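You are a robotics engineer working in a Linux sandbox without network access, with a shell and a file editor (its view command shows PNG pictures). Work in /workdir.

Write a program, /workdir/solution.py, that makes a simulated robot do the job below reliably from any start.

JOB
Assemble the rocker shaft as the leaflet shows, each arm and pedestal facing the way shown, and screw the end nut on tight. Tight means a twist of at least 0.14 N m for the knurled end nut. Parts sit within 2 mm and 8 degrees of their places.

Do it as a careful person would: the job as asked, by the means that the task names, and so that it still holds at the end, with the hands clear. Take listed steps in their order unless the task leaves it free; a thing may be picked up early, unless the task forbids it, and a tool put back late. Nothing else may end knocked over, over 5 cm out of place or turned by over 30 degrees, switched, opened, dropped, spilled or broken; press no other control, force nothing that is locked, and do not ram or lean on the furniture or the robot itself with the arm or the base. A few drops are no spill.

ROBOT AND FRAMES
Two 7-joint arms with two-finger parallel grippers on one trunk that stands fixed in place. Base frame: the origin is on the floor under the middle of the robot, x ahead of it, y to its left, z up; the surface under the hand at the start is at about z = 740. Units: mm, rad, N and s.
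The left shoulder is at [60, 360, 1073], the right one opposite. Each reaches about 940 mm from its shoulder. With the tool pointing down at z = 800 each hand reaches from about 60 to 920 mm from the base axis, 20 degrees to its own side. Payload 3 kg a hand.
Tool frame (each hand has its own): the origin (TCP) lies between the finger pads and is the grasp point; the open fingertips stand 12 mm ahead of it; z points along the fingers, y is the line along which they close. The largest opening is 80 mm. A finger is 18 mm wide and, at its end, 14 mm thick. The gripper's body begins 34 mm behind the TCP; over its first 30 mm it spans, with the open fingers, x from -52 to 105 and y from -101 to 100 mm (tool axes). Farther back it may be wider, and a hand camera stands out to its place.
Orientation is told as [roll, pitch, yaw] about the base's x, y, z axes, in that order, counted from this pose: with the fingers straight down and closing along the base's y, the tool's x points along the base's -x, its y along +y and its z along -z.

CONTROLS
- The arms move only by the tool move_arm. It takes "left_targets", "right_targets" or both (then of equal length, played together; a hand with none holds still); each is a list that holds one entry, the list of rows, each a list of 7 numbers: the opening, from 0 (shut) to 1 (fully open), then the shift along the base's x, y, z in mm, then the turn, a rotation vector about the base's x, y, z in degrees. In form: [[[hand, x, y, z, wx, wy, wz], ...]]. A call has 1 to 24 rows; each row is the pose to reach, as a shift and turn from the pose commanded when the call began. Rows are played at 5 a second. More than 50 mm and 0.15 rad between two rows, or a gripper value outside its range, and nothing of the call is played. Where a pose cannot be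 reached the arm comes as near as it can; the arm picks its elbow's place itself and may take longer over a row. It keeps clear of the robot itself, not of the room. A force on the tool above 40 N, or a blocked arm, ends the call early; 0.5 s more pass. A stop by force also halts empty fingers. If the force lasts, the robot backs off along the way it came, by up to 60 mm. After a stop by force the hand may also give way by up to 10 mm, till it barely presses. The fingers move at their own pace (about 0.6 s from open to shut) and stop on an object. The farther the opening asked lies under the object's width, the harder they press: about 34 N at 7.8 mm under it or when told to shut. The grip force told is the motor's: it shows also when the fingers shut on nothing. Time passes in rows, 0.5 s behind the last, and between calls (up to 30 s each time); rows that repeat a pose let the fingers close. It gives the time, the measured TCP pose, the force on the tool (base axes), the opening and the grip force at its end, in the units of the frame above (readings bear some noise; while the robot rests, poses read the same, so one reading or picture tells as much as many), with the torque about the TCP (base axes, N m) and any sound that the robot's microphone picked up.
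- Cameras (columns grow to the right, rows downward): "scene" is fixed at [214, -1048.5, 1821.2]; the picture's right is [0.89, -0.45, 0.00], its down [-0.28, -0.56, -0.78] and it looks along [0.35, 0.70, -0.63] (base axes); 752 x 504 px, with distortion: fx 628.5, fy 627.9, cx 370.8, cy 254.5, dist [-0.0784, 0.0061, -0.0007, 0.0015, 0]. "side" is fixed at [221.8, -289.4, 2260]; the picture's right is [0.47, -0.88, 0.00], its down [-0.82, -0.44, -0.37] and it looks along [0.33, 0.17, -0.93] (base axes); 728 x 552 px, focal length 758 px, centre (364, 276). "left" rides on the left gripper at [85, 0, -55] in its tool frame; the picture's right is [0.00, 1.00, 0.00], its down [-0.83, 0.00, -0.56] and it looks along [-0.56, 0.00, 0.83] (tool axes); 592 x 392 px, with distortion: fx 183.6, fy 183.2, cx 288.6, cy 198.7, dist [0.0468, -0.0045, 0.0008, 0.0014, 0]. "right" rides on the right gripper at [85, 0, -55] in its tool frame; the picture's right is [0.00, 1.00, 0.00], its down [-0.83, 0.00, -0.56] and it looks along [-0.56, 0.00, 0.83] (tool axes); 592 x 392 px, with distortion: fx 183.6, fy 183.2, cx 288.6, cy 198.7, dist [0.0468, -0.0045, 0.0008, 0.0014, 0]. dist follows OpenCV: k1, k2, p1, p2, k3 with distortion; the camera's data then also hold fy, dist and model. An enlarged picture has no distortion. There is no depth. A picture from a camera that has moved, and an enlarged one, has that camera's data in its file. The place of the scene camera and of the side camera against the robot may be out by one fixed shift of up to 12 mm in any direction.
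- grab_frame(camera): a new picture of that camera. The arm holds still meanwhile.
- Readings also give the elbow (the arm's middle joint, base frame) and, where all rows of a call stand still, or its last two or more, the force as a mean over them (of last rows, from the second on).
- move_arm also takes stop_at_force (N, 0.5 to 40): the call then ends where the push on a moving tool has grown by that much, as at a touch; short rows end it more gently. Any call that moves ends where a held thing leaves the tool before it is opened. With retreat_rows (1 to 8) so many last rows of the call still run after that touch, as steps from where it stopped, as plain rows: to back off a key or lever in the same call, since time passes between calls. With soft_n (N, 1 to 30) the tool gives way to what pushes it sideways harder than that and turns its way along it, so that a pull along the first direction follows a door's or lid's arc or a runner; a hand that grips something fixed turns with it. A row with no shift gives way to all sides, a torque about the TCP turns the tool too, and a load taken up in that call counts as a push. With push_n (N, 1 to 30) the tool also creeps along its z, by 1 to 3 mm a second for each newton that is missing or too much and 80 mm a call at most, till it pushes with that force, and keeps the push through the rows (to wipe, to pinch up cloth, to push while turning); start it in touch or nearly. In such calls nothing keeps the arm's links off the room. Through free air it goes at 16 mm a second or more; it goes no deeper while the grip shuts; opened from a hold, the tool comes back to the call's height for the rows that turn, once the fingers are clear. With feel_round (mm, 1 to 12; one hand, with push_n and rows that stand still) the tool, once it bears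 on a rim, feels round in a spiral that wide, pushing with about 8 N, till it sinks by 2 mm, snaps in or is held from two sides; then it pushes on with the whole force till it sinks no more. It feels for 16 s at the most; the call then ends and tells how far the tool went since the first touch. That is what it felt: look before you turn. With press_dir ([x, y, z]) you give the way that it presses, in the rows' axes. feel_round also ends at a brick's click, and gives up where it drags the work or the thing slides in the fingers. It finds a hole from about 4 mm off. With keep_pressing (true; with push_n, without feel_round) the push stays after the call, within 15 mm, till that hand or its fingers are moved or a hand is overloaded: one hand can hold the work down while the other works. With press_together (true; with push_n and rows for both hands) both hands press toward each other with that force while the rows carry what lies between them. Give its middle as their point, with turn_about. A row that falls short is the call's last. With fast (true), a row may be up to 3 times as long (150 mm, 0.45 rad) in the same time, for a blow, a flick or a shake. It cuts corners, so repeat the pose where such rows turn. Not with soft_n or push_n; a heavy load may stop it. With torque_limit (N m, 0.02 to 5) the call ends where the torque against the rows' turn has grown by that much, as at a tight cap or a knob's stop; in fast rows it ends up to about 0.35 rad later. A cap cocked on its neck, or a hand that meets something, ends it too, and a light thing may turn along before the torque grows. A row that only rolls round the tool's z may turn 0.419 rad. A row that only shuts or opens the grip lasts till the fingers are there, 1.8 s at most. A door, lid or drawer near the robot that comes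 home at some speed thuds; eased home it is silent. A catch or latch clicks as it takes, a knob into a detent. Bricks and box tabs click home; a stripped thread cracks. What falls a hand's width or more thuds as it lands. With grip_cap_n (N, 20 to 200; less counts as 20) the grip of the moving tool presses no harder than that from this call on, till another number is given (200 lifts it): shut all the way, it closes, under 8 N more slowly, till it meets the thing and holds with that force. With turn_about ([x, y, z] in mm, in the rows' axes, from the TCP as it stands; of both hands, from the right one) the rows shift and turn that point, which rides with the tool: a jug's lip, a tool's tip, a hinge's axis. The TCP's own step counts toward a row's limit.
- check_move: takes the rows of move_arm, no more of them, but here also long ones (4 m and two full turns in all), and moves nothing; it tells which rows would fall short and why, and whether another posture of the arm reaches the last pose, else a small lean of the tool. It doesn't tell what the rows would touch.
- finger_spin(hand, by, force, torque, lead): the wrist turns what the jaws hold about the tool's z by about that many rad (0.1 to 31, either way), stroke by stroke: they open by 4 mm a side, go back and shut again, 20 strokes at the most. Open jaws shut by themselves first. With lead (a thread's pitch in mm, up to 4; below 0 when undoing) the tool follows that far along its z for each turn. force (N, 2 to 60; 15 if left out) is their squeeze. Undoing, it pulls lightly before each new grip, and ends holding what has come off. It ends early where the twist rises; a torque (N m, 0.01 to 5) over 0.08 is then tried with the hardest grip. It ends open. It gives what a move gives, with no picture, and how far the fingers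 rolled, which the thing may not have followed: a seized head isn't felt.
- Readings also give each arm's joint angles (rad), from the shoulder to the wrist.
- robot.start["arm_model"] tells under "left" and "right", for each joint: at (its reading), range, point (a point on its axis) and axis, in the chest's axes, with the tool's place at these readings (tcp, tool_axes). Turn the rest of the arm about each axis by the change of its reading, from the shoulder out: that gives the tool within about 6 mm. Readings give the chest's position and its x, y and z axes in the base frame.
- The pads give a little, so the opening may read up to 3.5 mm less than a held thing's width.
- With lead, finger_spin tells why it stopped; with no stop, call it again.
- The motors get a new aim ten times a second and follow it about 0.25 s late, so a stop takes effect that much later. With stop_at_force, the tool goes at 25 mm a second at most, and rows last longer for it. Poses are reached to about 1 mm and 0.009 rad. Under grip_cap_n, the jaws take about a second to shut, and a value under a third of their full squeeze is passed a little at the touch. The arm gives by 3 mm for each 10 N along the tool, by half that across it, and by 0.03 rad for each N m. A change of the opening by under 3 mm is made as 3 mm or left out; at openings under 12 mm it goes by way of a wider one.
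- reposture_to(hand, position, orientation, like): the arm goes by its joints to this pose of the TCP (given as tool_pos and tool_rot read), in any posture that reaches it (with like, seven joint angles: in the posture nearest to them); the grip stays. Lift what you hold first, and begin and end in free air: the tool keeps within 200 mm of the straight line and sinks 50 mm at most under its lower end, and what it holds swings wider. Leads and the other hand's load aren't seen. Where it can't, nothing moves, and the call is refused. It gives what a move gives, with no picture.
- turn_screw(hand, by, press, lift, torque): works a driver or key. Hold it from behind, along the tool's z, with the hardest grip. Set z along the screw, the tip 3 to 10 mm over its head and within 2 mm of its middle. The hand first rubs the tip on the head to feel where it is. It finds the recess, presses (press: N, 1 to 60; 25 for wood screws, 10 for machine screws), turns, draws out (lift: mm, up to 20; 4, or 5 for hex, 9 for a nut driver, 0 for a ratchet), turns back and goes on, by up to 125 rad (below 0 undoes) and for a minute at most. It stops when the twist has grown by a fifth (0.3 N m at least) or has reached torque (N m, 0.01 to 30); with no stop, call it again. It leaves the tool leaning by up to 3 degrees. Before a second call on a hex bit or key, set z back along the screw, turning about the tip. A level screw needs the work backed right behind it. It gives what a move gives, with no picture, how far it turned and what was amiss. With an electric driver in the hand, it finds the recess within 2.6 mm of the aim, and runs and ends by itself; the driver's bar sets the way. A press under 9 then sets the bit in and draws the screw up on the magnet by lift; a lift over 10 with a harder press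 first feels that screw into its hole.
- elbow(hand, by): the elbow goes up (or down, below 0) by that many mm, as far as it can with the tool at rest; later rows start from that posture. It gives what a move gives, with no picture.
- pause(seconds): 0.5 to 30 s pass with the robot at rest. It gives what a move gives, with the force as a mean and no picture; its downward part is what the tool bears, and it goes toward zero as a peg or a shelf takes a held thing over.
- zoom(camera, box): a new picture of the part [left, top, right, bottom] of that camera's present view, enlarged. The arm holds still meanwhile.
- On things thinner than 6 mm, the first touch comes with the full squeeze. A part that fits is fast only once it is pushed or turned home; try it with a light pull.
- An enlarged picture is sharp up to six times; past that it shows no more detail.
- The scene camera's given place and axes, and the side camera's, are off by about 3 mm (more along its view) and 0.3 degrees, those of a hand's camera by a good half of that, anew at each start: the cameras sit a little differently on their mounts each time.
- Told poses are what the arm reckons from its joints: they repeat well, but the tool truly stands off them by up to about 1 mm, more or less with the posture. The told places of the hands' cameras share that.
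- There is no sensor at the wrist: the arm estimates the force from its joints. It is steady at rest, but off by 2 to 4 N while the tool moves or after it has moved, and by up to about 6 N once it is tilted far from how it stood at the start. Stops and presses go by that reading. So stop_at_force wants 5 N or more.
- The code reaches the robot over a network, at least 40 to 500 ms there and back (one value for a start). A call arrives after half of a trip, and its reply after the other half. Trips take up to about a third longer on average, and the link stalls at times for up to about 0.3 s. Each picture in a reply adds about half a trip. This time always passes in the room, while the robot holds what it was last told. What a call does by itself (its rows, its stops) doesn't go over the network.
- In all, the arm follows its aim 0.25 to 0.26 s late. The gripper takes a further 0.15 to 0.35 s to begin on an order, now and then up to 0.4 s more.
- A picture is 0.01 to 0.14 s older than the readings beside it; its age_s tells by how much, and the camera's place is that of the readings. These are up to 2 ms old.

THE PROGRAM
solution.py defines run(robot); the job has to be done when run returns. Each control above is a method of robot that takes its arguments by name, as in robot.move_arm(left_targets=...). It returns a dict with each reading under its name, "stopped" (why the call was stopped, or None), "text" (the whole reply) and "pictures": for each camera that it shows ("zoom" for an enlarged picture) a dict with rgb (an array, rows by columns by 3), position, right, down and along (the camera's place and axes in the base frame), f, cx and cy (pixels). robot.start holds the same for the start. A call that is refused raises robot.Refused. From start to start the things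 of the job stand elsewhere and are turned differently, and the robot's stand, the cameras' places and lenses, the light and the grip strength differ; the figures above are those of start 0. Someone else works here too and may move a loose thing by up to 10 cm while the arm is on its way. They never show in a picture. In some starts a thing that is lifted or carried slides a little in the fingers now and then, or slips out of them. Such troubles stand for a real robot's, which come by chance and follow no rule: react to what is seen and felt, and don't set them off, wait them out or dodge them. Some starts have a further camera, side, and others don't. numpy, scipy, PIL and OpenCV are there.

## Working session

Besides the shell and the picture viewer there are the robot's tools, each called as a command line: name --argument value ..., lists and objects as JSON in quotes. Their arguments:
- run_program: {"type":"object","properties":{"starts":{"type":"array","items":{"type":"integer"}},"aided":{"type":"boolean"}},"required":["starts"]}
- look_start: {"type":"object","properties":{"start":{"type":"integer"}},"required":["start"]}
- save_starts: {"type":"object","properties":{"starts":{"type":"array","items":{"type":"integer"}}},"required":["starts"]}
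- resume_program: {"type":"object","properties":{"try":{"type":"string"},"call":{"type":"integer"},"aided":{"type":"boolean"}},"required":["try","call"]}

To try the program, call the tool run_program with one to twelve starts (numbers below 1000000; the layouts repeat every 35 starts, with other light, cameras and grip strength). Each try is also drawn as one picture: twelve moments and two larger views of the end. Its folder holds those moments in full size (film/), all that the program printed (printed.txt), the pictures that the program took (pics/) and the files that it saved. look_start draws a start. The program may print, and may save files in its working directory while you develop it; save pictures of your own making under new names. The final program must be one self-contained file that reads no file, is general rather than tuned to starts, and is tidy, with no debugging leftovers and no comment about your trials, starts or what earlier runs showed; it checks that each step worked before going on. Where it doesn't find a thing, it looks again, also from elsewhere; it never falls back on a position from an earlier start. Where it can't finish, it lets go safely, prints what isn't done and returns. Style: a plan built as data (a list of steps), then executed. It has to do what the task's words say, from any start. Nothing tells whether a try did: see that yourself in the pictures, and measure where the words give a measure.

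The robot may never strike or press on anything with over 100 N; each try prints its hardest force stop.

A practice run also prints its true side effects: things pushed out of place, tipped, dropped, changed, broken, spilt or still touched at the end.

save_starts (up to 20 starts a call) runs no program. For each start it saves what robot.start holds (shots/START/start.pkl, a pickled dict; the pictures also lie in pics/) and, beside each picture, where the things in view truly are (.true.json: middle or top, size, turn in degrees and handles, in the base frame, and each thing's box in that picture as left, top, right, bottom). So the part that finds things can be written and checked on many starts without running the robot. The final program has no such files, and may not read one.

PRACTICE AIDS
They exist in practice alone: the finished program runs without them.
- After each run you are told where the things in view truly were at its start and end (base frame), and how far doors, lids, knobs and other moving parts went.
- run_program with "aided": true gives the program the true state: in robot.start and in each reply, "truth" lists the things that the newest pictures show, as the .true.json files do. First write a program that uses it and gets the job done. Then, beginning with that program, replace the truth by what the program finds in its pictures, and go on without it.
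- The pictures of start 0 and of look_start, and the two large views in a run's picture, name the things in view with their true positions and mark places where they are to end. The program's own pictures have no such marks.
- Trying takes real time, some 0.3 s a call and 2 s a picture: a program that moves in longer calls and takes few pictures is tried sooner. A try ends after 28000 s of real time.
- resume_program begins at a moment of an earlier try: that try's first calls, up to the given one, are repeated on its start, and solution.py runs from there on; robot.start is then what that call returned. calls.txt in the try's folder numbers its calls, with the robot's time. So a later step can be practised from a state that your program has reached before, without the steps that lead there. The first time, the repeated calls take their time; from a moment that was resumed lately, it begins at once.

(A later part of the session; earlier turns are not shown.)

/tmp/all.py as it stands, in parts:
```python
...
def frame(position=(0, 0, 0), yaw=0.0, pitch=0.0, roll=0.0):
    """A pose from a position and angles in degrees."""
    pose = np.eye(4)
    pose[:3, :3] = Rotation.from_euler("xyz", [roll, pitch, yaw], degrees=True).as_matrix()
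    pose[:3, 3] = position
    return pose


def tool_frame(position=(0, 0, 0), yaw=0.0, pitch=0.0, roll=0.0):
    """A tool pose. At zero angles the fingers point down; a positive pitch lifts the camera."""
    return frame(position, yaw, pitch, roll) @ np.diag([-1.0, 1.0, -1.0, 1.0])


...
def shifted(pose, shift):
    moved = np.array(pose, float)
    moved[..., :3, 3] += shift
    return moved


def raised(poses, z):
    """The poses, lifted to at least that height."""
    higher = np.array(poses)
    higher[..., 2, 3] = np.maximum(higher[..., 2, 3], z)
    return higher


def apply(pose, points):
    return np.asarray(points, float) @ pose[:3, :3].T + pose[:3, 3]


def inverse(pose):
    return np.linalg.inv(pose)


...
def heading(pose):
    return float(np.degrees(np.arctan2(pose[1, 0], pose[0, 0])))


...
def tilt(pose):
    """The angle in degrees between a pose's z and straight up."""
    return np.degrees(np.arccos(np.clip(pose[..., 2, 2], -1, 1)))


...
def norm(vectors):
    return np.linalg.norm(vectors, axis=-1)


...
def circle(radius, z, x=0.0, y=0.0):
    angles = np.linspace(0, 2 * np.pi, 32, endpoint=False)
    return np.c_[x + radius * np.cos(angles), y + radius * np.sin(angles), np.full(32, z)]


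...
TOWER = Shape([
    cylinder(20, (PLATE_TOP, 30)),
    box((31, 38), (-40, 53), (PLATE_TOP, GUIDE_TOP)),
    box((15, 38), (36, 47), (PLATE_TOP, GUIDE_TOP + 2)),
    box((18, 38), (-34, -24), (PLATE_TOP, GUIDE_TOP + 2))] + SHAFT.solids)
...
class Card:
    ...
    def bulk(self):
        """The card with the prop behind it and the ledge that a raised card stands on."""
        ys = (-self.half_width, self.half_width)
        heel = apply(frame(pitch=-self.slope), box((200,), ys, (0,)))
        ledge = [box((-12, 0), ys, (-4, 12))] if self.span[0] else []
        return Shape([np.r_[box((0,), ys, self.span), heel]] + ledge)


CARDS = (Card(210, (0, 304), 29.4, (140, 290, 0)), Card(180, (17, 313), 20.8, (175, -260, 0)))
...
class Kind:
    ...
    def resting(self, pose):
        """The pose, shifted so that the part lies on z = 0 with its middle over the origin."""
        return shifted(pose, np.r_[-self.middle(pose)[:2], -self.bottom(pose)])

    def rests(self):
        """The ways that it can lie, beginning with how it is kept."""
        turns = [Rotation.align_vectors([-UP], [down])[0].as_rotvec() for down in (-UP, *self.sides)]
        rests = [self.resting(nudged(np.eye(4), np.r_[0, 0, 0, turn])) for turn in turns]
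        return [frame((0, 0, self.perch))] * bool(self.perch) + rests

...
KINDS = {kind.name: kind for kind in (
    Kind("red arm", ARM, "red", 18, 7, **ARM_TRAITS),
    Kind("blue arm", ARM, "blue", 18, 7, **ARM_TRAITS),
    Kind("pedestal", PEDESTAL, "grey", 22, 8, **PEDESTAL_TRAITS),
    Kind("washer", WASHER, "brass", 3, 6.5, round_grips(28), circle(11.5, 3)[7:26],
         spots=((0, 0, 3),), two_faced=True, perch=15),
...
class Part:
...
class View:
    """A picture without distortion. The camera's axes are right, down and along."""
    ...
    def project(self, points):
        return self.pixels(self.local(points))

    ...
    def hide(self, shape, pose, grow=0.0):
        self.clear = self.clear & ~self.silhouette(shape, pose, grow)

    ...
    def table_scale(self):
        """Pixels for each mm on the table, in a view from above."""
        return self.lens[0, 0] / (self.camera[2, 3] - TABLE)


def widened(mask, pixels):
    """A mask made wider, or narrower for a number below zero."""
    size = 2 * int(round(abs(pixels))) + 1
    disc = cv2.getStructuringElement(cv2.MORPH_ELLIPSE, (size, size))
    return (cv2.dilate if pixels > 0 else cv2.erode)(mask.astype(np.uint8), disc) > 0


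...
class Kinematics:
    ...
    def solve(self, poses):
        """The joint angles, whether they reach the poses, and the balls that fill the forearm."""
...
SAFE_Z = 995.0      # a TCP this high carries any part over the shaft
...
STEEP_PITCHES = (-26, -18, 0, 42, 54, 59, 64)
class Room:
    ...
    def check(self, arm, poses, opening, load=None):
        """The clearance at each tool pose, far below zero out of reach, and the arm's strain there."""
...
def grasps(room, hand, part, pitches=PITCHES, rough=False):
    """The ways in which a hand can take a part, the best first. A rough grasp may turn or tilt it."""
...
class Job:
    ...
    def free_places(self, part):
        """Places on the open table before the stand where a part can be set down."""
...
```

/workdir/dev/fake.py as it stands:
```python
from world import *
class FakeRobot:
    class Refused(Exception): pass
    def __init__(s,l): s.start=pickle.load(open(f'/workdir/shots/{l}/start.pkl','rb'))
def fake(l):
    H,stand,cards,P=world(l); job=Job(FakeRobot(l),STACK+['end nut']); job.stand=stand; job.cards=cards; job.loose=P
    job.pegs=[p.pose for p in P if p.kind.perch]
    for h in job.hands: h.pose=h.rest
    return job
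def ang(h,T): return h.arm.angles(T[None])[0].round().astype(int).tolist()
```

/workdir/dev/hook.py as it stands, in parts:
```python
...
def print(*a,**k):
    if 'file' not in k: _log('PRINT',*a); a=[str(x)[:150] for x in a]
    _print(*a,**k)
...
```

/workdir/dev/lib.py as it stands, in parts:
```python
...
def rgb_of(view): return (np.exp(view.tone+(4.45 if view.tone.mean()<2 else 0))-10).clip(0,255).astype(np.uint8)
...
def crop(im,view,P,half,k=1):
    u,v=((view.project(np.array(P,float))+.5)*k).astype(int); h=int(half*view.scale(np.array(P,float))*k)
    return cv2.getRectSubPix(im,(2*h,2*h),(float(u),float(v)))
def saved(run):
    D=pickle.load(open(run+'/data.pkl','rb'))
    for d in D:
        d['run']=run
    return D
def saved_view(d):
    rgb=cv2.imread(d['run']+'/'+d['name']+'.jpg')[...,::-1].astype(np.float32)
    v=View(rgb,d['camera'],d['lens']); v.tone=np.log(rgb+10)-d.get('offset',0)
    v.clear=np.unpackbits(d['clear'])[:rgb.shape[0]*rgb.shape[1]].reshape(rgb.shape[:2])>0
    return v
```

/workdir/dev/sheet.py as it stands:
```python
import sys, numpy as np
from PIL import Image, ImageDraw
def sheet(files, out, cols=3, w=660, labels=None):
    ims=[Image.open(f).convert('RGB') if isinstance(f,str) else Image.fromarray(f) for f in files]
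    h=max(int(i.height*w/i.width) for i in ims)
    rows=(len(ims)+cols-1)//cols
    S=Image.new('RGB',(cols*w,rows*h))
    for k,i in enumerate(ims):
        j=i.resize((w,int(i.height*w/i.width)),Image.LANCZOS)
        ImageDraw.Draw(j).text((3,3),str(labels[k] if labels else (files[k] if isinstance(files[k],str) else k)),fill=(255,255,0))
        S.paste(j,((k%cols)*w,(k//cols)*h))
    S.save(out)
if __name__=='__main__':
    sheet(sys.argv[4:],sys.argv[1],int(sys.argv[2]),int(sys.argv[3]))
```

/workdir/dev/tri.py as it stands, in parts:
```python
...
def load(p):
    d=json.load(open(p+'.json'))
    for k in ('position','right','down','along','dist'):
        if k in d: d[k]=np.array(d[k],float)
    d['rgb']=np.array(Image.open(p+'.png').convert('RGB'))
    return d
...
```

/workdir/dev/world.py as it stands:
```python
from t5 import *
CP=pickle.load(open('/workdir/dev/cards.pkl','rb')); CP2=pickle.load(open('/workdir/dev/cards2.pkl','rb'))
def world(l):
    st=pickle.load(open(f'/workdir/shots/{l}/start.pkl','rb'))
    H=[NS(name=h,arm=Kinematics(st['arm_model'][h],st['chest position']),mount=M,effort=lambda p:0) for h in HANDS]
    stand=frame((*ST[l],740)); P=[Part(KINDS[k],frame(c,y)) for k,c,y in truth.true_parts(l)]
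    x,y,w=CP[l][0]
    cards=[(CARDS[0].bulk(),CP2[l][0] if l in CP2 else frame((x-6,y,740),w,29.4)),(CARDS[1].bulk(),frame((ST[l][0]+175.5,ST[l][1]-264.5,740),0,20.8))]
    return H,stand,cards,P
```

```bash
cd /workdir/dev; cat > t38.py <<'EOF'
from fake import *
job=fake(15); job.loose=[p for p in job.loose if p.kind.perch]
kind=KINDS['red arm']; rest=kind.rests()[1]
room=job.room()
p=Part(kind,frame((480,-60,740),4)@rest)
for hand in job.hands:
    print(hand.name)
    G=list(grasps(room,hand,p,STEEP_PITCHES+(-34,-42)))
    for g in G:
        a=ang(hand,g.pose)
        out=[]
        for pitch in range(-64,99,6):
            best=(-99,)
            for yaw in range(-180,180,30):
                T=tool_frame((0,0,0),yaw,pitch)@g.held
                if tilt(T)>88: continue
                for place in job.free_places(p):
                    d=shifted(kind.resting(T),place)@inverse(g.held)
                    c=room.check(hand.arm,d[None],30)[0][0]
                    up=hand.arm.solve(raised(d[None],SAFE_Z))[1][0]
                    best=max(best,(round(c),bool(up),yaw,round(tilt(T)),round(d[2,3])))
            if best[0]>-20: out.append((pitch,best))
        print(a,round(g.cost),out)
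EOF
OMP_NUM_THREADS=1 python3 t38.py
```

```text
left
[-86, 0, 0] 4 [(98, (-9, True, -150, 82, 772))]
[-77, 0, 0] 5 [(98, (-8, True, -150, 82, 773))]
[-95, 0, 0] 5 [(98, (-8, True, -150, 82, 773))]
[-68, 0, 0] 6 [(98, (-9, True, 60, 82, 773))]
[-104, 0, 0] 6 [(98, (-9, True, -150, 82, 772))]
[-86, 42, 0] 8 [(-58, (-14, True, 150, 80, 790)), (-52, (-5, True, 120, 86, 791))]
[-95, -18, 0] 9 [(74, (-3, True, 150, 88, 776)), (80, (-8, True, 30, 82, 775)), (86, (-8, True, 30, 76, 773)), (92, (-16, True, -120, 70, 771)), (98, (-10, True, 150, 64, 769))]
[-104, -18, 0] 9 [(74, (-3, True, 150, 88, 775)), (80, (-8, True, 30, 82, 774)), (86, (-8, True, 30, 76, 773)), (92, (-16, True, -120, 70, 771)), (98, (-10, True, 150, 64, 769))]
[-86, -26, 0] 9 [(68, (4, True, 150, 86, 776)), (74, (-4, True, 150, 80, 775)), (80, (-9, True, 30, 74, 773)), (86, (-19, True, 150, 68, 771)), (92, (-19, True, -120, 62, 769)), (98, (-13, True, 150, 56, 767))]
[94, 42, 0] 9 [(-58, (-15, True, 150, 80, 776)), (-52, (-15, True, -180, 86, 777))]
[-77, 42, 0] 9 [(-58, (-14, True, 150, 80, 789)), (-52, (-5, True, 120, 86, 790))]
[-95, 42, 0] 10 [(-58, (-14, True, 150, 80, 789)), (-52, (-6, True, 120, 86, 790))]
[-248, 0, 0] 10 [(92, (-14, True, 90, 88, 785))]
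[-95, -26, 0] 10 [(68, (4, True, 150, 86, 776)), (74, (-4, True, 150, 80, 775)), (80, (-9, True, 30, 74, 773)), (86, (-19, True, 150, 68, 771)), (92, (-19, True, -120, 62, 769)), (98, (-12, True, 150, 56, 767))]
[-248, -18, 0] 10 [(74, (8, True, 150, 88, 787)), (80, (2, True, 150, 82, 786)), (86, (-5, True, 150, 76, 785)), (92, (-15, True, 150, 70, 784)), (98, (-8, True, 30, 64, 781))]
[85, 42, 0] 10 [(-58, (-15, True, 150, 80, 777)), (-52, (-15, True, -180, 86, 778))]
[-104, -26, 0] 10 [(68, (3, True, 150, 86, 776)), (74, (-4, True, 150, 80, 775)), (80, (-9, True, 30, 74, 773)), (86, (-19, True, 150, 68, 771)), (92, (-19, True, -120, 62, 769)), (98, (-13, True, 150, 56, 767))]
[-68, 42, 0] 10 [(-58, (-14, True, 150, 80, 788)), (-52, (-6, True, 120, 86, 789))]
[76, 42, 0] 10 [(-58, (-15, True, 150, 80, 776)), (-52, (-15, True, -180, 86, 777))]
[-104, 42, 0] 11 [(-58, (-15, True, 150, 80, 787)), (-52, (-8, True, 120, 86, 788))]
[-248, -26, 0] 11 [(68, (15, True, 150, 86, 788)), (74, (8, True, 150, 80, 787)), (80, (1, True, 150, 74, 785)), (86, (-7, True, 150, 68, 783)), (92, (-18, True, 150, 62, 781)), (98, (-10, True, -120, 56, 778))]
[103, 42, 0] 11 [(-58, (-15, True, 150, 80, 777)), (-52, (-15, True, -180, 86, 778))]
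right
[94, 0, 0] 5 [(92, (-13, True, 90, 88, 786)), (98, (-11, True, -30, 82, 786))]
[85, 0, 0] 6 [(98, (-11, True, -30, 82, 785))]
[103, 0, 0] 6 [(92, (-13, True, 90, 88, 786)), (98, (-11, True, -30, 82, 785))]
[76, 0, 0] 7 [(98, (-11, True, -30, 82, 783))]
[112, 0, 0] 7 [(92, (-14, True, 90, 88, 785)), (98, (-11, True, -30, 82, 784))]
[94, -18, 0] 8 [(74, (10, True, 150, 88, 788)), (80, (3, True, 150, 82, 788)), (86, (-4, True, 150, 76, 786)), (92, (-14, True, 150, 70, 785)), (98, (-10, True, -30, 64, 783))]
[103, -18, 0] 8 [(74, (9, True, 150, 88, 788)), (80, (3, True, 150, 82, 787)), (86, (-4, True, 150, 76, 786)), (92, (-14, True, 150, 70, 785)), (98, (-10, True, -30, 64, 782))]
[94, -26, 0] 8 [(68, (17, True, 150, 86, 789)), (74, (9, True, 150, 80, 788)), (80, (2, True, 150, 74, 787)), (86, (-6, True, 150, 68, 785)), (92, (-16, True, -30, 62, 782)), (98, (-9, True, 120, 56, 779))]
[-86, 42, 0] 8 [(-64, (-9, True, 150, 74, 788)), (-58, (-17, True, 150, 80, 790)), (-52, (-5, True, 150, 86, 791))]
[94, 42, 0] 9 [(-64, (-9, True, 150, 74, 774)), (-58, (-9, True, -180, 80, 776)), (-52, (-16, True, -180, 86, 777))]
[-68, 0, 0] 9 [(98, (-8, True, -60, 82, 773))]
[-77, 0, 0] 9 [(98, (-8, True, 150, 82, 773))]
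[103, -26, 0] 9 [(68, (16, True, 150, 86, 789)), (74, (9, True, 150, 80, 788)), (80, (2, True, 150, 74, 786)), (86, (-6, True, 150, 68, 785)), (92, (-16, True, -30, 62, 782)), (98, (-9, True, 120, 56, 779))]
[112, -18, 0] 9 [(74, (8, True, 150, 88, 787)), (80, (2, True, 150, 82, 786)), (86, (-5, True, 150, 76, 785)), (92, (-15, True, 150, 70, 784)), (98, (-10, True, -30, 64, 781))]
[-77, 42, 0] 9 [(-64, (-9, True, 150, 74, 788)), (-58, (-17, True, 150, 80, 789)), (-52, (-5, True, 150, 86, 790))]
[85, 42, 0] 9 [(-64, (-9, True, 150, 74, 775)), (-58, (-9, True, -180, 80, 777)), (-52, (-15, True, -180, 86, 778))]
[112, -26, 0] 9 [(68, (15, True, 150, 86, 788)), (74, (8, True, 150, 80, 787)), (80, (1, True, 150, 74, 785)), (86, (-7, True, 150, 68, 783)), (92, (-16, True, -30, 62, 781)), (98, (-10, True, 120, 56, 778))]
[-95, 42, 0] 10 [(-64, (-9, True, 150, 74, 787)), (-58, (-18, True, 150, 80, 789)), (-52, (-6, True, 150, 86, 790))]
[103, 42, 0] 10 [(-64, (-9, True, 150, 74, 775)), (-58, (-9, True, -180, 80, 777)), (-52, (-15, True, -180, 86, 778))]
[85, -26, 0] 10 [(68, (16, True, 150, 86, 788)), (74, (8, True, 150, 80, 787)), (80, (1, True, 150, 74, 786)), (86, (-7, True, 150, 68, 784)), (92, (-16, True, -30, 62, 781)), (98, (-9, True, 120, 56, 779))]
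[-68, 42, 0] 10 [(-64, (-9, True, 150, 74, 787)), (-58, (-18, True, 150, 80, 788)), (-52, (-6, True, 150, 86, 789))]
[76, 42, 0] 10 [(-64, (-9, True, 150, 74, 774)), (-58, (-9, True, -180, 80, 776)), (-52, (-16, True, -180, 86, 777))]
[112, 42, 0] 11 [(-64, (-9, True, 150, 74, 775)), (-58, (-9, True, -180, 80, 777)), (-52, (-15, True, -180, 86, 778))]
[-104, 42, 0] 11 [(-64, (-9, True, 150, 74, 785)), (-52, (-8, True, 150, 86, 788))]
[76, -26, 0] 11 [(68, (14, True, 150, 86, 786)), (74, (7, True, 150, 80, 785)), (80, (-1, True, 150, 74, 784)), (86, (-8, True, 150, 68, 782)), (92, (-16, True, -30, 62, 780)), (98, (-9, True, 90, 56, 777))]
```

```bash
cd /workdir/dev; ls -t | head -50 | tr '\n' ' '; echo; ls -t e[0-9]*.py | head -3 | xargs tail -n 40; cat sim.py | head -80; cat simpatch.py | head -120
```

```text
t38.py t37.py hook.py t36.py t35.py t34.py simpatch.py t32.py t33.py t30.py t31.py t29.py t28.py t27.py top.py sim.py world.py cards2.pkl t26.py t25.py ed.py t24.py e11.py t23.py t22.py fake.py t18.py lib.py t21.py t20.py t19.py t17.py t16.py t15.py e10.py t14.py t13.py e9.py t12.py t10.py t11.py old_kin.py e8.py aid.py t9.py e7.py build.py t7.py a.png t8.py 
==> e11.py <==
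def run(robot):
    job=Job(robot,STACK); out=[]
    L,R=job.hands; L.go(L.rest)
    for h,P,angs in ((R,(480,-380,1080),((25,0,0),(115,-25,0),(-65,25,0),(-155,0,0))),):
        for a in angs:
            h.go(tool_frame(P,*a)); h.lift_elbow()
            p=robot.start['pictures']['scene']; c=np.eye(4); c[:3]=np.transpose([p[k] for k in('right','down','along','position')])
            q=apply(inverse(c),apply(h.pose,(0,0,-110))); u=q[:2]/q[2]*p['f']+(p['cx'],p['cy'])
            z=robot.zoom(camera='scene',box=[int(u[0]-120),int(u[1]-95),int(u[0]+120),int(u[1]+95)])['pictures']['zoom']
            out.append((h.name,h.pose,h.joints,{k:z[k] for k in z}))
    _pk.dump(out,open('data.pkl','wb'))

==> e10.py <==
    try:
        _f=Job.search; Job.search=lambda *a:None
        job.survey(); _log('stand',_p(job.stand),'cards',[_p(c[1]) for c in job.cards],len(job.loose))
        T=[]
        for d in _DATA:
            for t in d['truth']:
                if all(norm(np.subtract(t['centre'],u['centre']))>5 for u in T): T.append(t)
        _S['all']=T; job.loose=truth_parts()
        names=['spring','end nut','pedestal','red arm','washer','blue arm']
        for n in names:
            for part in job.known(KINDS[n])[:1]:
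                room=job.room(); way=job.to_shaft(room,part) or job.aside(room,part)
                try:
                    if not way:
                        pl=cheapest(lookout(room,h,part.pose[:3,3],(940,1000)) for h in job.hands)
                        if pl: job.travel(pl.hand,pl.pose); see(pl.hand,part.pose[:3,3],'close')
                        continue
                    hand,point=way.hand,part.pose[:3,3]; hand.opening=way.opening
                    poses=np.array([shifted(way.pose,l*UP) for l in (60,90,130,180,240)])
                    good=room.shows(poses@hand.mount,point)&(room.check(hand.arm,poses,way.opening)[0]>TIGHT)
                    pl=Lookout(0,hand,poses[good][0]) if good.any() else lookout(room,hand,point,(880,940,1000))
                    job.travel(pl.hand,pl.pose); see(pl.hand,point,'close')
                    if way.cost>15: continue
                    job.take(way)
                    tg,c=job.free_places(); drop=tg@inverse(hand.load.pose); c=c+job.room().cost(hand.arm,drop,60)+hand.effort(drop)
                    h=rng.choice([50,110,210]); d=nudged(shifted(drop[c.argmin()],h*UP),np.r_[0,0,0,rng.normal(size=2)*0.06,0])
                    job.travel(hand,d); job.let_go(hand); hand.jaws(50)
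                    P=tg[c.argmin()][:3,3]
                    pl=lookout(job.room(),hand,P,(1000,)); job.travel(hand,pl.pose); _S['seen']=[]
                    v=hand.overlook(around(P,200),1.6); _save('far',v,stand=job.stand,cards=[c[1] for c in job.cards],stack=[])
                    new=[t for t in _S['seen'] if _NAME.get(t['name'])==n and all(norm(np.subtract(t['centre'],u['centre']))>5 for u in T)]
                    _log('DROP',n,h,[(np.round(np.subtract(t['centre'],P)),{k:t[k] for k in t if k not in('name','centre','box')}) for t in new[:1]])
                    if new:
                        T.append(new[0]); P=np.r_[new[0]['centre'][:2],TABLE]; job.loose.append(Part(part.kind,frame(P)))
                        pl=lookout(job.room(),hand,P,(860,940)); job.travel(hand,pl.pose); see(hand,P,'close')
                except (Trouble,AttributeError) as e:
                    _log('TROUBLE',e)
                    for h in job.hands:
                        h.load=None; h.jaws(60); h.play(h.arm.line(h.pose,raised(h.pose,SAFE_Z),20),stop_at_force=20)
    finally: _pk.dump(_DATA,open('data.pkl','wb'))

==> e9.py <==
def run(robot):
    import pickle
    L,R=hands=[Hand(robot,n) for n in HANDS]
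    for h in hands:
        h.go(tool_frame((520,240*h.side,1120))); h.calibrate()
    L.go(tool_frame((500,60,1060),-90))
    cam=R.mount
    T=tool_frame((0,0,0),90,56); c=(T@cam)[:3,3]
    print(R.play(R.arm.line(R.pose,shifted(T,np.array([500,-170,1035])-c),40)),R.pose.round(2))
    out=[]
    for w in (80,28,10,0):
        L.jaws(w); L.jaws(w)
        v=R.close_up(apply(L.pose,box((-9,9),(-w/2-25,w/2+25),(-30,20))))
        out.append((np.exp(v.tone)-10,v.camera,v.lens,L.pose,L.width))
    L.jaws(40); L.play(L.arm.line(L.pose,tool_frame((500,60,1060),-45),40))
    v=R.close_up(apply(L.pose,box((-9,9),(-45,45),(-30,20))))
    out.append((np.exp(v.tone)-10,v.camera,v.lens,L.pose,L.width))
    pickle.dump(out,open('f.pkl','wb'))
"""Offline run of the real Job on a world without physics: checks planning only."""
from fake import *
import traceback
from multiprocessing import Pool
G={}
def P(T):
    a=Rotation.from_matrix(T[:3,:3]*((-1,1,-1) if T[2,2]<-0.05 else 1)).as_euler('ZYX',degrees=True)
    return '(%.0f,%.0f,%.0f|%.0f,%.0f,%.0f)'%(*(T[:3,3]-np.r_[G['job'].stand[:2,3],0]),*a)
def log(*a): G['log'].append(' '.join(map(str,a)))
def play(s,poses,**o):
    poses=np.array(poses); job=G['job']; G['calls']+=1
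    if G['calls']>900: raise RuntimeError('cap')
    room=Room([(PLATE,job.stand),*job.fixtures()])
    c=room.check(s.arm,poses,max(s.opening,s.width) if not s.load and s.opening else s.width)[0]
    c=c[(poses[:,2,3]>790)|(c<-50)|(c>-19)]
    if len(c) and c.min()<G['limit']: log('   ! clearance %.0f'%c.min(),s.name,P(poses[-1]),o); G['worst']=min(G['worst'],c.min())
    s.pose=poses[-1]; s.width=s.opening if s.opening>0 else G['width']-1
Hand.play=play; Hand.lift_elbow=lambda s:None; Hand.call=lambda s,c,**k:'the twist rose'
Hand.overlook=lambda s,area,scale:area
Hand.close_up=lambda s,p:None
def note(s,area,keep=lambda p:True):
    found=[]
    for p in list(s.loose):
        x,y=p.place()[:2]
        if area[0]<x<area[1] and area[2]<y<area[3] and keep(p):
            q=Part(p.kind,shifted(p.pose,np.r_[G['rng'].normal(0,0.4,2),0])); s.loose.remove(p); s.loose.append(q); found.append(q)
    return found
Job.note=note
Job.look_at_load=lambda s,h:None
def wrap(name,f):
    g=getattr(Job,name)
    def h(s,*a,**k): f(s,*a,**k); return g(s,*a,**k)
    h.__name__=name; setattr(Job,name,h)
def on_take(s,g):
    G['width']=g.width; aside=gap(g.target,s.stand)>1; G['aside']+=aside
    c=s.room().check(g.hand.arm,g.pose[None],g.opening)[0][0]; c2=s.room().check(g.hand.arm,(g.target@inverse(g.held))[None],g.width+4)[0][0]
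    log('ASIDE' if aside else 'take',g.part.kind.name,g.hand.name,P(g.pose),'cost %.1f clear %.0f %.0f'%(g.cost,c,c2),P(g.target@inverse(g.held)))
def on_slide(s,w):
    G['slides']+=1; c=s.room(w.part).check(w.hand.arm,np.array([shifted(w.pose,f*w.shift) for f in np.linspace(0,1,12)]),w.opening)[0].min(); G['sl'].append(round(c))
    log('SLIDE',w.part.kind.name,P(w.part.pose),w.hand.name,P(w.pose),w.shift.round(),'cost %.1f clear %.0f'%(w.cost,c))
wrap('take',on_take); wrap('slide',on_slide)
def patch():
    if hasattr(Job,'height_on_shaft'):
        def hs(s,kind):
            hand=min(s.hands,key=lambda hand:gap(hand.pose,s.stand)); s.stand_view(hand); return 0
        Job.height_on_shaft=hs
if os.path.exists('/workdir/dev/simpatch.py'): exec(open('/workdir/dev/simpatch.py').read())
else: patch()
def print(*a,**k):
    if 'job' in G: log('PRINT',*a); G['trouble']+=not str(a[0]).startswith('nut')
import lib; lib.print=print
def one(arg):
    l,seed=arg if isinstance(arg,tuple) else (arg,0)
    job=fake(l); G.update(job=job,log=[],calls=0,aside=0,slides=0,trouble=0,worst=9,limit=0,sl=[],rng=np.random.default_rng(l+100*seed)); t=time.process_time(); ok=True
    if 'prepare' in globals(): prepare(job,seed)
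    try:
        for a,*r in PLAN[1:]:
            if not attempt(job,getattr(Job,a.__name__),*r): ok=False; break
    except Exception as e: log(traceback.format_exc()); ok=False
    open(f'/tmp/sim_{l}_{seed}.txt','w').write('\n'.join(G['log'])+'\n')
    return f"L{l}/{seed} {'ok' if ok else 'FAIL'} aside {G['aside']} slides {G['sl']} troubles {G['trouble']} worst {G['worst']:.0f} calls {G['calls']} cpu {time.process_time()-t:.0f}"
if __name__=='__main__':
    L=[tuple(map(int,a.split('/'))) if '/' in a else int(a) for a in sys.argv[1:]] or range(35)
    with Pool(2) as p:
        for r in p.imap(one,L): sys.stdout.write(r+'\n'); sys.stdout.flush()
def _on_shaft(s,kind):
    s.stand_view(); return Part(kind,s.stand@frame((0,0,s.seat()))) if G.pop('put',0) else None
Job.on_shaft=_on_shaft
_lo=Job.lower_on_shaft
def _lower(s,g):
    if g.hand.load.kind.shape is NUT:
        f=Hand.feel; Hand.feel=lambda h,p,*a:(f(h,shifted(p,6*UP),*a),'stop')[1]
        try: _lo(s,g)
        finally: Hand.feel=f
    else: _lo(s,g)
    G['put']=1
Job.lower_on_shaft=_lower
def _tighten(s,h): h.load=None; h.opening=h.width=33; return True
Job.tighten=_tighten
def _worst(s):
    s.stand_view(); arms=[p for p in s.stack if p.kind.shape is ARM]
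    todo=G.setdefault('turns%d'%id(s),[(i,t) for i in range(4) for t in (10,-10)] if os.environ.get('NUDGE') else [])
    for p in arms: p.pose=s.stand@frame((0,0,p.pose[2,3]-TABLE))
    if todo:
        i,t=todo.pop(); arms[i].pose=arms[i].pose@frame(yaw=t); return arms[i]
    return arms[0]
Job.worst_arm=_worst
import lib
_nudge=nudge
def nudge_(room,hands,part,spot,press):
    w=_nudge(room,hands,part,spot,press); log('NUDGE',np.round(spot-G['job'].stand[:3,3]),*((w.hand.name,P(w.pose),'cost %.1f'%w.cost) if w else ('NONE',))); return w
lib.nudge=nudge_
def fit_(v,sh,pose,sp):
    h=G['job'].errand[0]; c=apply(inverse(h.pose@h.mount),pose[:3,3]); log('  sight',P(h.pose),np.round(c[:2]/c[2],2),'slant %.0f'%np.degrees(np.arcsin(norm(unit(pose[:3,3]-(h.pose@h.mount)[:3,3])[:2])))); return pose,1
lib.fit=fit_
```

```bash
cd /workdir; cut -c1-250 runs/020_start149/log.txt | head -60; ls runs/020_start149
```

```text
   3 c28   saw v001_top red arm(568.5,-4.1,740.0|174,0,0)err(0.0,0.4,-0|0) red arm(512.1,160.2,740.0|-49,-0,0)err(0.5,0.9,-0|1) blue arm(705.9,105.9,740.0|34,-0,-0)err(0.5,-0.1,0|0) blue arm(599.8,258.9,740.0|17,-0,-0)err(0.8,1.2,-0|0) washer(641.1,-
   3 c28   saw v002_top red arm(510.6,160.5,740.0|-50,0,0) red arm(567.5,-4.1,740.0|174,0,-0) blue arm(703.9,106.6,740.0|33,-0,0) blue arm(597.7,259.8,740.0|18,-0,0) washer(640.9,-323.0,755.0|-0,0,0) washer(613.9,-239.6,755.0|0,0,0) washer(586.7,-297
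  17 c30    reposture_to []
  22 c33    reposture_to []
  29 c37    reposture_to []
  35 c40    reposture_to []
  36 c42 look_over [ 780. -140.  740.]
  39 c50   saw v005_top washer(668.3,-265.6,755.0|0,-0,0)err(-0.7,0.4,-0|0) washer(613.9,-240.1,755.0|0,-0,0)err(-1.1,-0.1,-0|0) pedestal(854.9,-74.2,740.0|-5,0,0)err(-0.2,0.1,-0|-0) spring(787.0,-89.4,739.7|-0,-0,0)err(-1.0,-0.4,-0|0)
  39 c50 look_over [780. -20. 740.]
  43 c58   saw v006_top blue arm(704.8,106.4,740.0|34,-0,0)err(-0.5,0.4,0|0) pedestal(854.5,-74.1,740.0|-5,0,0)err(-0.5,0.2,-0|-0) spring(787.3,-89.3,739.7|-0,-0,-0)err(-0.7,-0.3,-0|0)
  43 c58 look_over [ 699. -230.  740.]
  48 c66   saw v007_top washer(668.3,-265.5,755.0|-0,-0,0)err(-0.7,0.5,0|0) washer(641.3,-323.5,755.0|-0,0,0)err(-0.7,0.5,-0|0) washer(614.2,-239.9,755.0|-0,-0,0)err(-0.8,0.1,0|0) washer(587.0,-298.0,755.0|0,-0,0)err(0.0,0.0,-0|0) pedestal(854.7,-73.
  48 c66 stand (670.2,-79.5,740.0|-0,-0,0) cards ['(762.0,285.2,740.0|2,29,0)', '(846.1,-343.5,740.0|1,21,0)'] 12
  53 c68    reposture_to []
  55 c73   saw v008_top
  55 c73 look_over [ 823. -337.  740.]
  58 c81   saw v009_top washer(667.7,-265.2,755.0|0,-0,-0)err(-1.3,0.8,-0|0) end nut(821.9,-337.0,740.0|0,-0,0)err(-1.1,0.0,0|0)
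  62 c87   saw v010_top
  62 c87 look_over [ 822. -337.  740.]
  66 c95   saw v011_top washer(668.5,-265.2,755.0|0,-0,-0)err(-0.5,0.8,-0|0) end nut(822.7,-337.0,740.0|0,-0,-0)err(-0.3,-0.0,-0|0)
  70 c101   saw v012_top
  70 c101 look_over [ 823. -337.  740.]
  73 c109   saw v013_top washer(668.1,-265.1,755.0|0,-0,-0)err(-0.9,0.9,-0|0) end nut(822.4,-337.1,740.0|0,-0,0)err(-0.6,-0.1,0|0)
  77 c115   saw v014_top
  77 c115 look_over [ 822. -337.  740.]
  81 c123   saw v015_top washer(668.1,-265.0,755.0|0,-0,-0)err(-0.9,1.0,-0|0) end nut(822.2,-336.9,740.0|0,-0,-0)err(-0.8,0.1,0|0)
  85 c129   saw v016_top
  85 c129 look_over [ 822. -337.  740.]
  88 c137   saw v017_top washer(668.2,-265.2,755.0|0,-0,-0)err(-0.8,0.8,-0|0) end nut(822.6,-337.0,740.0|0,-0,-0)err(-0.4,0.0,0|0)
  92 c143   saw v018_top
  92 c143 look_over [ 823. -337.  740.]
  96 c151   saw v019_top washer(668.2,-265.0,755.0|0,-0,-0)err(-0.8,1.0,-0|0) end nut(822.5,-336.5,740.0|0,-0,0)err(-0.5,0.5,-0|0)
 100 c157   saw v020_top
 100 c157 look_over [ 822. -337.  740.]
 103 c165   saw v021_top washer(668.0,-264.9,755.0|0,-0,-0)err(-1.0,1.1,-0|0) end nut(822.3,-336.7,740.0|0,-0,0)err(-0.7,0.3,0|0)
 107 c171   saw v022_top
 107 c171 look_over [ 822. -337.  740.]
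 111 c179   saw v023_top washer(667.8,-265.1,755.0|0,-0,-0)err(-1.2,0.9,-0|0) end nut(822.1,-336.9,740.0|0,-0,-0)err(-0.9,0.1,0|0)
 111 c179 PRINT make_room - the part is not where it was seen
 111 c179 RECOVER ['(399.8,519.9,1099.7|0,-0,0)', '(787.8,-336.7,999.4|0,0,0)']
 111 c179 stand (670.2,-79.5,740.0|-0,-0,0) cards ['(762.0,285.2,740.0|2,29,0)', '(846.1,-343.5,740.0|1,21,0)'] 12
 115 c185   saw v024_top
 115 c185 look_over [ 822. -337.  740.]
 120 c193   saw v025_top washer(668.3,-265.2,755.0|0,-0,-0)err(-0.7,0.8,-0|0) end nut(822.6,-337.1,740.0|0,-0,-0)err(-0.4,-0.1,0|0)
 125 c199   saw v026_top
 125 c199 look_over [ 823. -337.  740.]
 130 c205   saw v027_top washer(667.8,-264.9,755.0|0,-0,0)err(-1.2,1.1,-0|0) end nut(821.8,-336.9,740.0|0,-0,-0)err(-1.2,0.1,0|0)
 136 c211   saw v028_top
 136 c211 look_over [ 822. -337.  740.]
 140 c217   saw v029_top washer(668.1,-265.2,755.0|0,0,0)err(-0.9,0.8,-0|0) end nut(822.4,-336.9,740.0|0,-0,-0)err(-0.6,0.1,0|0)
 146 c223   saw v030_top
 146 c223 look_over [ 822. -337.  740.]
 150 c229   saw v031_top washer(668.3,-265.3,755.0|0,-0,0)err(-0.7,0.7,-0|0) end nut(822.4,-336.9,740.0|0,-0,-0)err(-0.6,0.1,0|0)
 156 c235   saw v032_top
 156 c235 look_over [ 822. -337.  740.]
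 160 c241   saw v033_top washer(668.1,-265.1,755.0|0,-0,0)err(-0.9,0.9,-0|0) end nut(822.3,-336.5,740.0|-0,-0,0)err(-0.7,0.5,0|0)
 166 c247   saw v034_top
 166 c247 look_over [ 822. -336.  740.]
 170 c253   saw v035_top washer(668.4,-265.4,755.0|0,-0,-0)err(-0.6,0.6,-0|0) end nut(822.7,-337.1,740.0|0,-0,-0)err(-0.3,-0.1,0|0)
 176 c259   saw v036_top
calls.txt
data.pkl
film
film.png
log.txt
pics
printed.txt
solution.py
v001_top.jpg
v002_top.jpg
v003_stand.jpg
v004_stand.jpg
v005_top.jpg
v006_top.jpg
v007_top.jpg
v008_top.jpg
v009_top.jpg
v010_top.jpg
v011_top.jpg
v012_top.jpg
v013_top.jpg
v014_top.jpg
v015_top.jpg
v016_top.jpg
v017_top.jpg
v018_top.jpg
v019_top.jpg
v020_top.jpg
v021_top.jpg
v022_top.jpg
v023_top.jpg
v024_top.jpg
v025_top.jpg
v026_top.jpg
v027_top.jpg
v028_top.jpg
v029_top.jpg
v030_top.jpg
v031_top.jpg
v032_top.jpg
v033_top.jpg
v034_top.jpg
v035_top.jpg
v036_top.jpg
v037_top.jpg
v038_top.jpg
v039_top.jpg
v040_top.jpg
v041_top.jpg
v042_top.jpg
v043_top.jpg
v044_top.jpg
v045_top.jpg
v046_top.jpg
v047_top.jpg
v048_top.jpg
v049_top.jpg
v050_top.jpg
v051_top.jpg
v052_top.jpg
v053_top.jpg
v054_top.jpg
v055_top.jpg
v056_top.jpg
v057_top.jpg
v058_top.jpg
v059_top.jpg
v060_top.jpg
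v061_top.jpg
v062_top.jpg
v063_top.jpg
v064_top.jpg
v065_top.jpg
v066_top.jpg
v067_top.jpg
v068_top.jpg
v069_top.jpg
v070_top.jpg
v071_top.jpg
v072_top.jpg
v073_top.jpg
v074_top.jpg
v075_top.jpg
v076_top.jpg
v077_top.jpg
v078_top.jpg
v079_top.jpg
v080_top.jpg
v081_top.jpg
v082_top.jpg
v083_top.jpg
v084_top.jpg
v085_top.jpg
v086_top.jpg
v087_top.jpg
v088_top.jpg
v089_top.jpg
v090_top.jpg
v091_top.jpg
v092_top.jpg
v093_top.jpg
v094_top.jpg
v095_top.jpg
v096_top.jpg
v097_top.jpg
v098_top.jpg
v099_top.jpg
v100_top.jpg
v101_top.jpg
v102_top.jpg
v103_top.jpg
```

```bash
cd /workdir/dev; cat lib.py; cat > t39.py <<'EOF'
from lib import *
import sys
run=sys.argv[1]
D={d['name'][:4]:d for d in pickle.load(open(f'/workdir/runs/{run}/data.pkl','rb'))}
ims=[]
for n in sys.argv[2:]:
    d=D[n]; im=cv2.imread(f'/workdir/runs/{run}/{d["name"]}.jpg'); v=View(im[...,::-1],d['camera'],d['lens'],np.unpackbits(d['clear'])[:im.shape[0]*im.shape[1]].reshape(im.shape[:2])>0)
    print(n,d['camera'][:3,3].round())
    for c,pose in zip(CARDS,d.get('cards',[])): v.hide(c.bulk(),pose,3*v.table_scale())
    v.hide(TOWER,d['stand'],3*v.table_scale())
    e=v.clear^widened(v.clear,-1); im[e]=(0,255,255); ims.append(cv2.resize(im,None,fx=500/im.shape[0],fy=500/im.shape[0]))
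cv2.imwrite('/tmp/a.png',np.hstack(ims))
EOF
OMP_NUM_THREADS=1 python3 t39.py 020_start149 v008 v009
```

```text
import glob,json,sys,time,pickle,os
sys.path.insert(0,'/workdir/dev')
def source(upto='z'):
    return '\n\n'.join(open(f).read() for f in sorted(glob.glob('/workdir/src/*.py')) if os.path.basename(f)[0]<=upto)
open('/tmp/all.py','w').write(source())
exec(compile(source(),'/tmp/all.py','exec'))
from sheet import sheet
from PIL import Image
def loadpic(p):
    d=json.load(open(p+'.json'))
    d['rgb']=np.array(Image.open(p+'.png').convert('RGB'))
    return d
def cam_of(d):
    c=np.eye(4); c[:3]=np.transpose([d[k] for k in ('right','down','along','position')]); return c
def lens_of(d): return np.array([[d['f'],0,d['cx']],[0,d['f'],d['cy']],[0,0,1.]])
def view_of(d):
    v=View(d['rgb'],cam_of(d),lens_of(d)); return v
def rgb_of(view): return (np.exp(view.tone+(4.45 if view.tone.mean()<2 else 0))-10).clip(0,255).astype(np.uint8)
def draw(view,items,k=1,img=None,gain=1):
    im=rgb_of(view) if img is None else img
    im=(im*float(gain)).clip(0,255).astype(np.uint8)
    im=cv2.resize(im,None,fx=k,fy=k,interpolation=cv2.INTER_CUBIC)
    for it in items:
        shape,pose=it[:2]; col=it[2] if len(it)>2 else (0,255,0)
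        p,n=outline(view,shape,pose,4/k)
        for u,v in (view.project(apply(pose,p))+0.5)*k-0.5: cv2.circle(im,(int(round(u)),int(round(v))),0 if k<2 else 1,col,-1)
    return im
def crop(im,view,P,half,k=1):
    u,v=((view.project(np.array(P,float))+.5)*k).astype(int); h=int(half*view.scale(np.array(P,float))*k)
    return cv2.getRectSubPix(im,(2*h,2*h),(float(u),float(v)))
def saved(run):
    D=pickle.load(open(run+'/data.pkl','rb'))
    for d in D:
        d['run']=run
    return D
def saved_view(d):
    rgb=cv2.imread(d['run']+'/'+d['name']+'.jpg')[...,::-1].astype(np.float32)
    v=View(rgb,d['camera'],d['lens']); v.tone=np.log(rgb+10)-d.get('offset',0)
    v.clear=np.unpackbits(d['clear'])[:rgb.shape[0]*rgb.shape[1]].reshape(rgb.shape[:2])>0
    return v
v008 [ 728. -336.  858.]
v009 [ 701. -337. 1054.]
```

View /tmp/a.png

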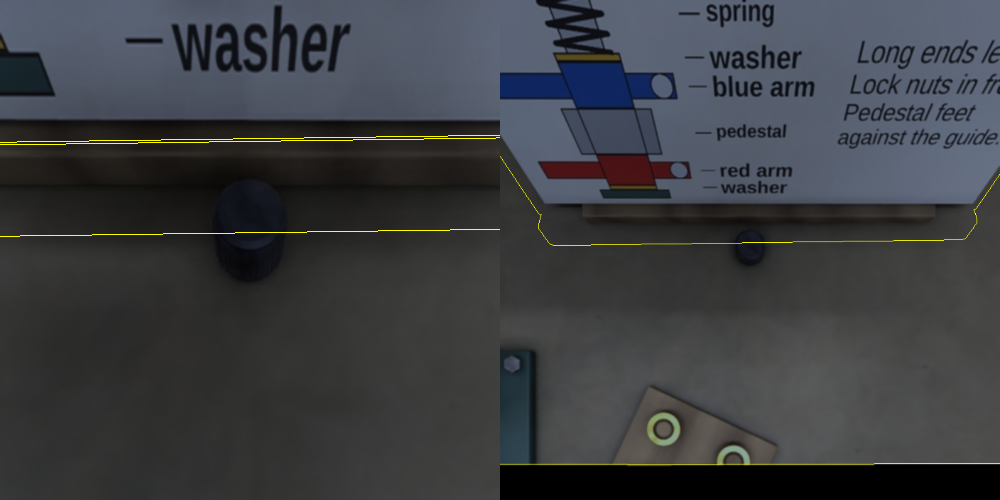

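```bash
cd /workdir/dev; cat > t40.py <<'EOF'
from lib import *
ims=[]
for run in sorted(glob.glob('/workdir/runs/0[12][09]_start1[45]?')):
    D=[d for d in saved(run) if d['name'].endswith('top') and len(d.get('cards',[]))==2]
    best=None
    for d in D:
        c=d['cards'][1]; cam=d['camera'][:3,3]
        v=View(np.zeros((2,2,3)),d['camera'],d['lens']); P=c@np.array([0,100,0,1.]); 
        h=cv2.imread(run+'/'+d['name']+'.jpg').shape
        u=v.project(P[:3]); m=40*v.table_scale()
        if m<u[0]<h[1]-m and m<u[1]<h[0]-m:
            s=norm(cam-P[:3])
            if best is None or s<best[0]: best=(s,d,P[:3])
    if not best: continue
    s,d,P=best; v=saved_view(d); c=d['cards'][1]; f=frame(c[:3,3],heading(c))
    im=(rgb_of(v)*1.8).clip(0,255).astype(np.uint8); k=4/v.table_scale(); im=cv2.resize(im,None,fx=k,fy=k,interpolation=cv2.INTER_CUBIC)
    for x in (-10,0,10):
        for y in range(40,200,10):
            u=(v.project(apply(f,(x,y,0)))+.5)*k-.5; cv2.circle(im,tuple(np.int32(np.round(u)).tolist()),1,(0,255,0) if x==0 else (255,255,0),-1)
    im=crop(im,v,apply(f,(5,130,0)),40,k); im=cv2.resize(im,(300,300)); cv2.putText(im,run[-3:]+' %.0f'%s,(3,290),0,.5,(255,255,255)); ims.append(im)
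ims=ims[:15]; ims+=[0*ims[0]]*(-len(ims)%5)
cv2.imwrite('/tmp/a.png',np.vstack([np.hstack(ims[i:i+5]) for i in range(0,len(ims),5)])[...,::-1])
EOF
OMP_NUM_THREADS=1 python3 t40.py
```

```text
(no output)
```

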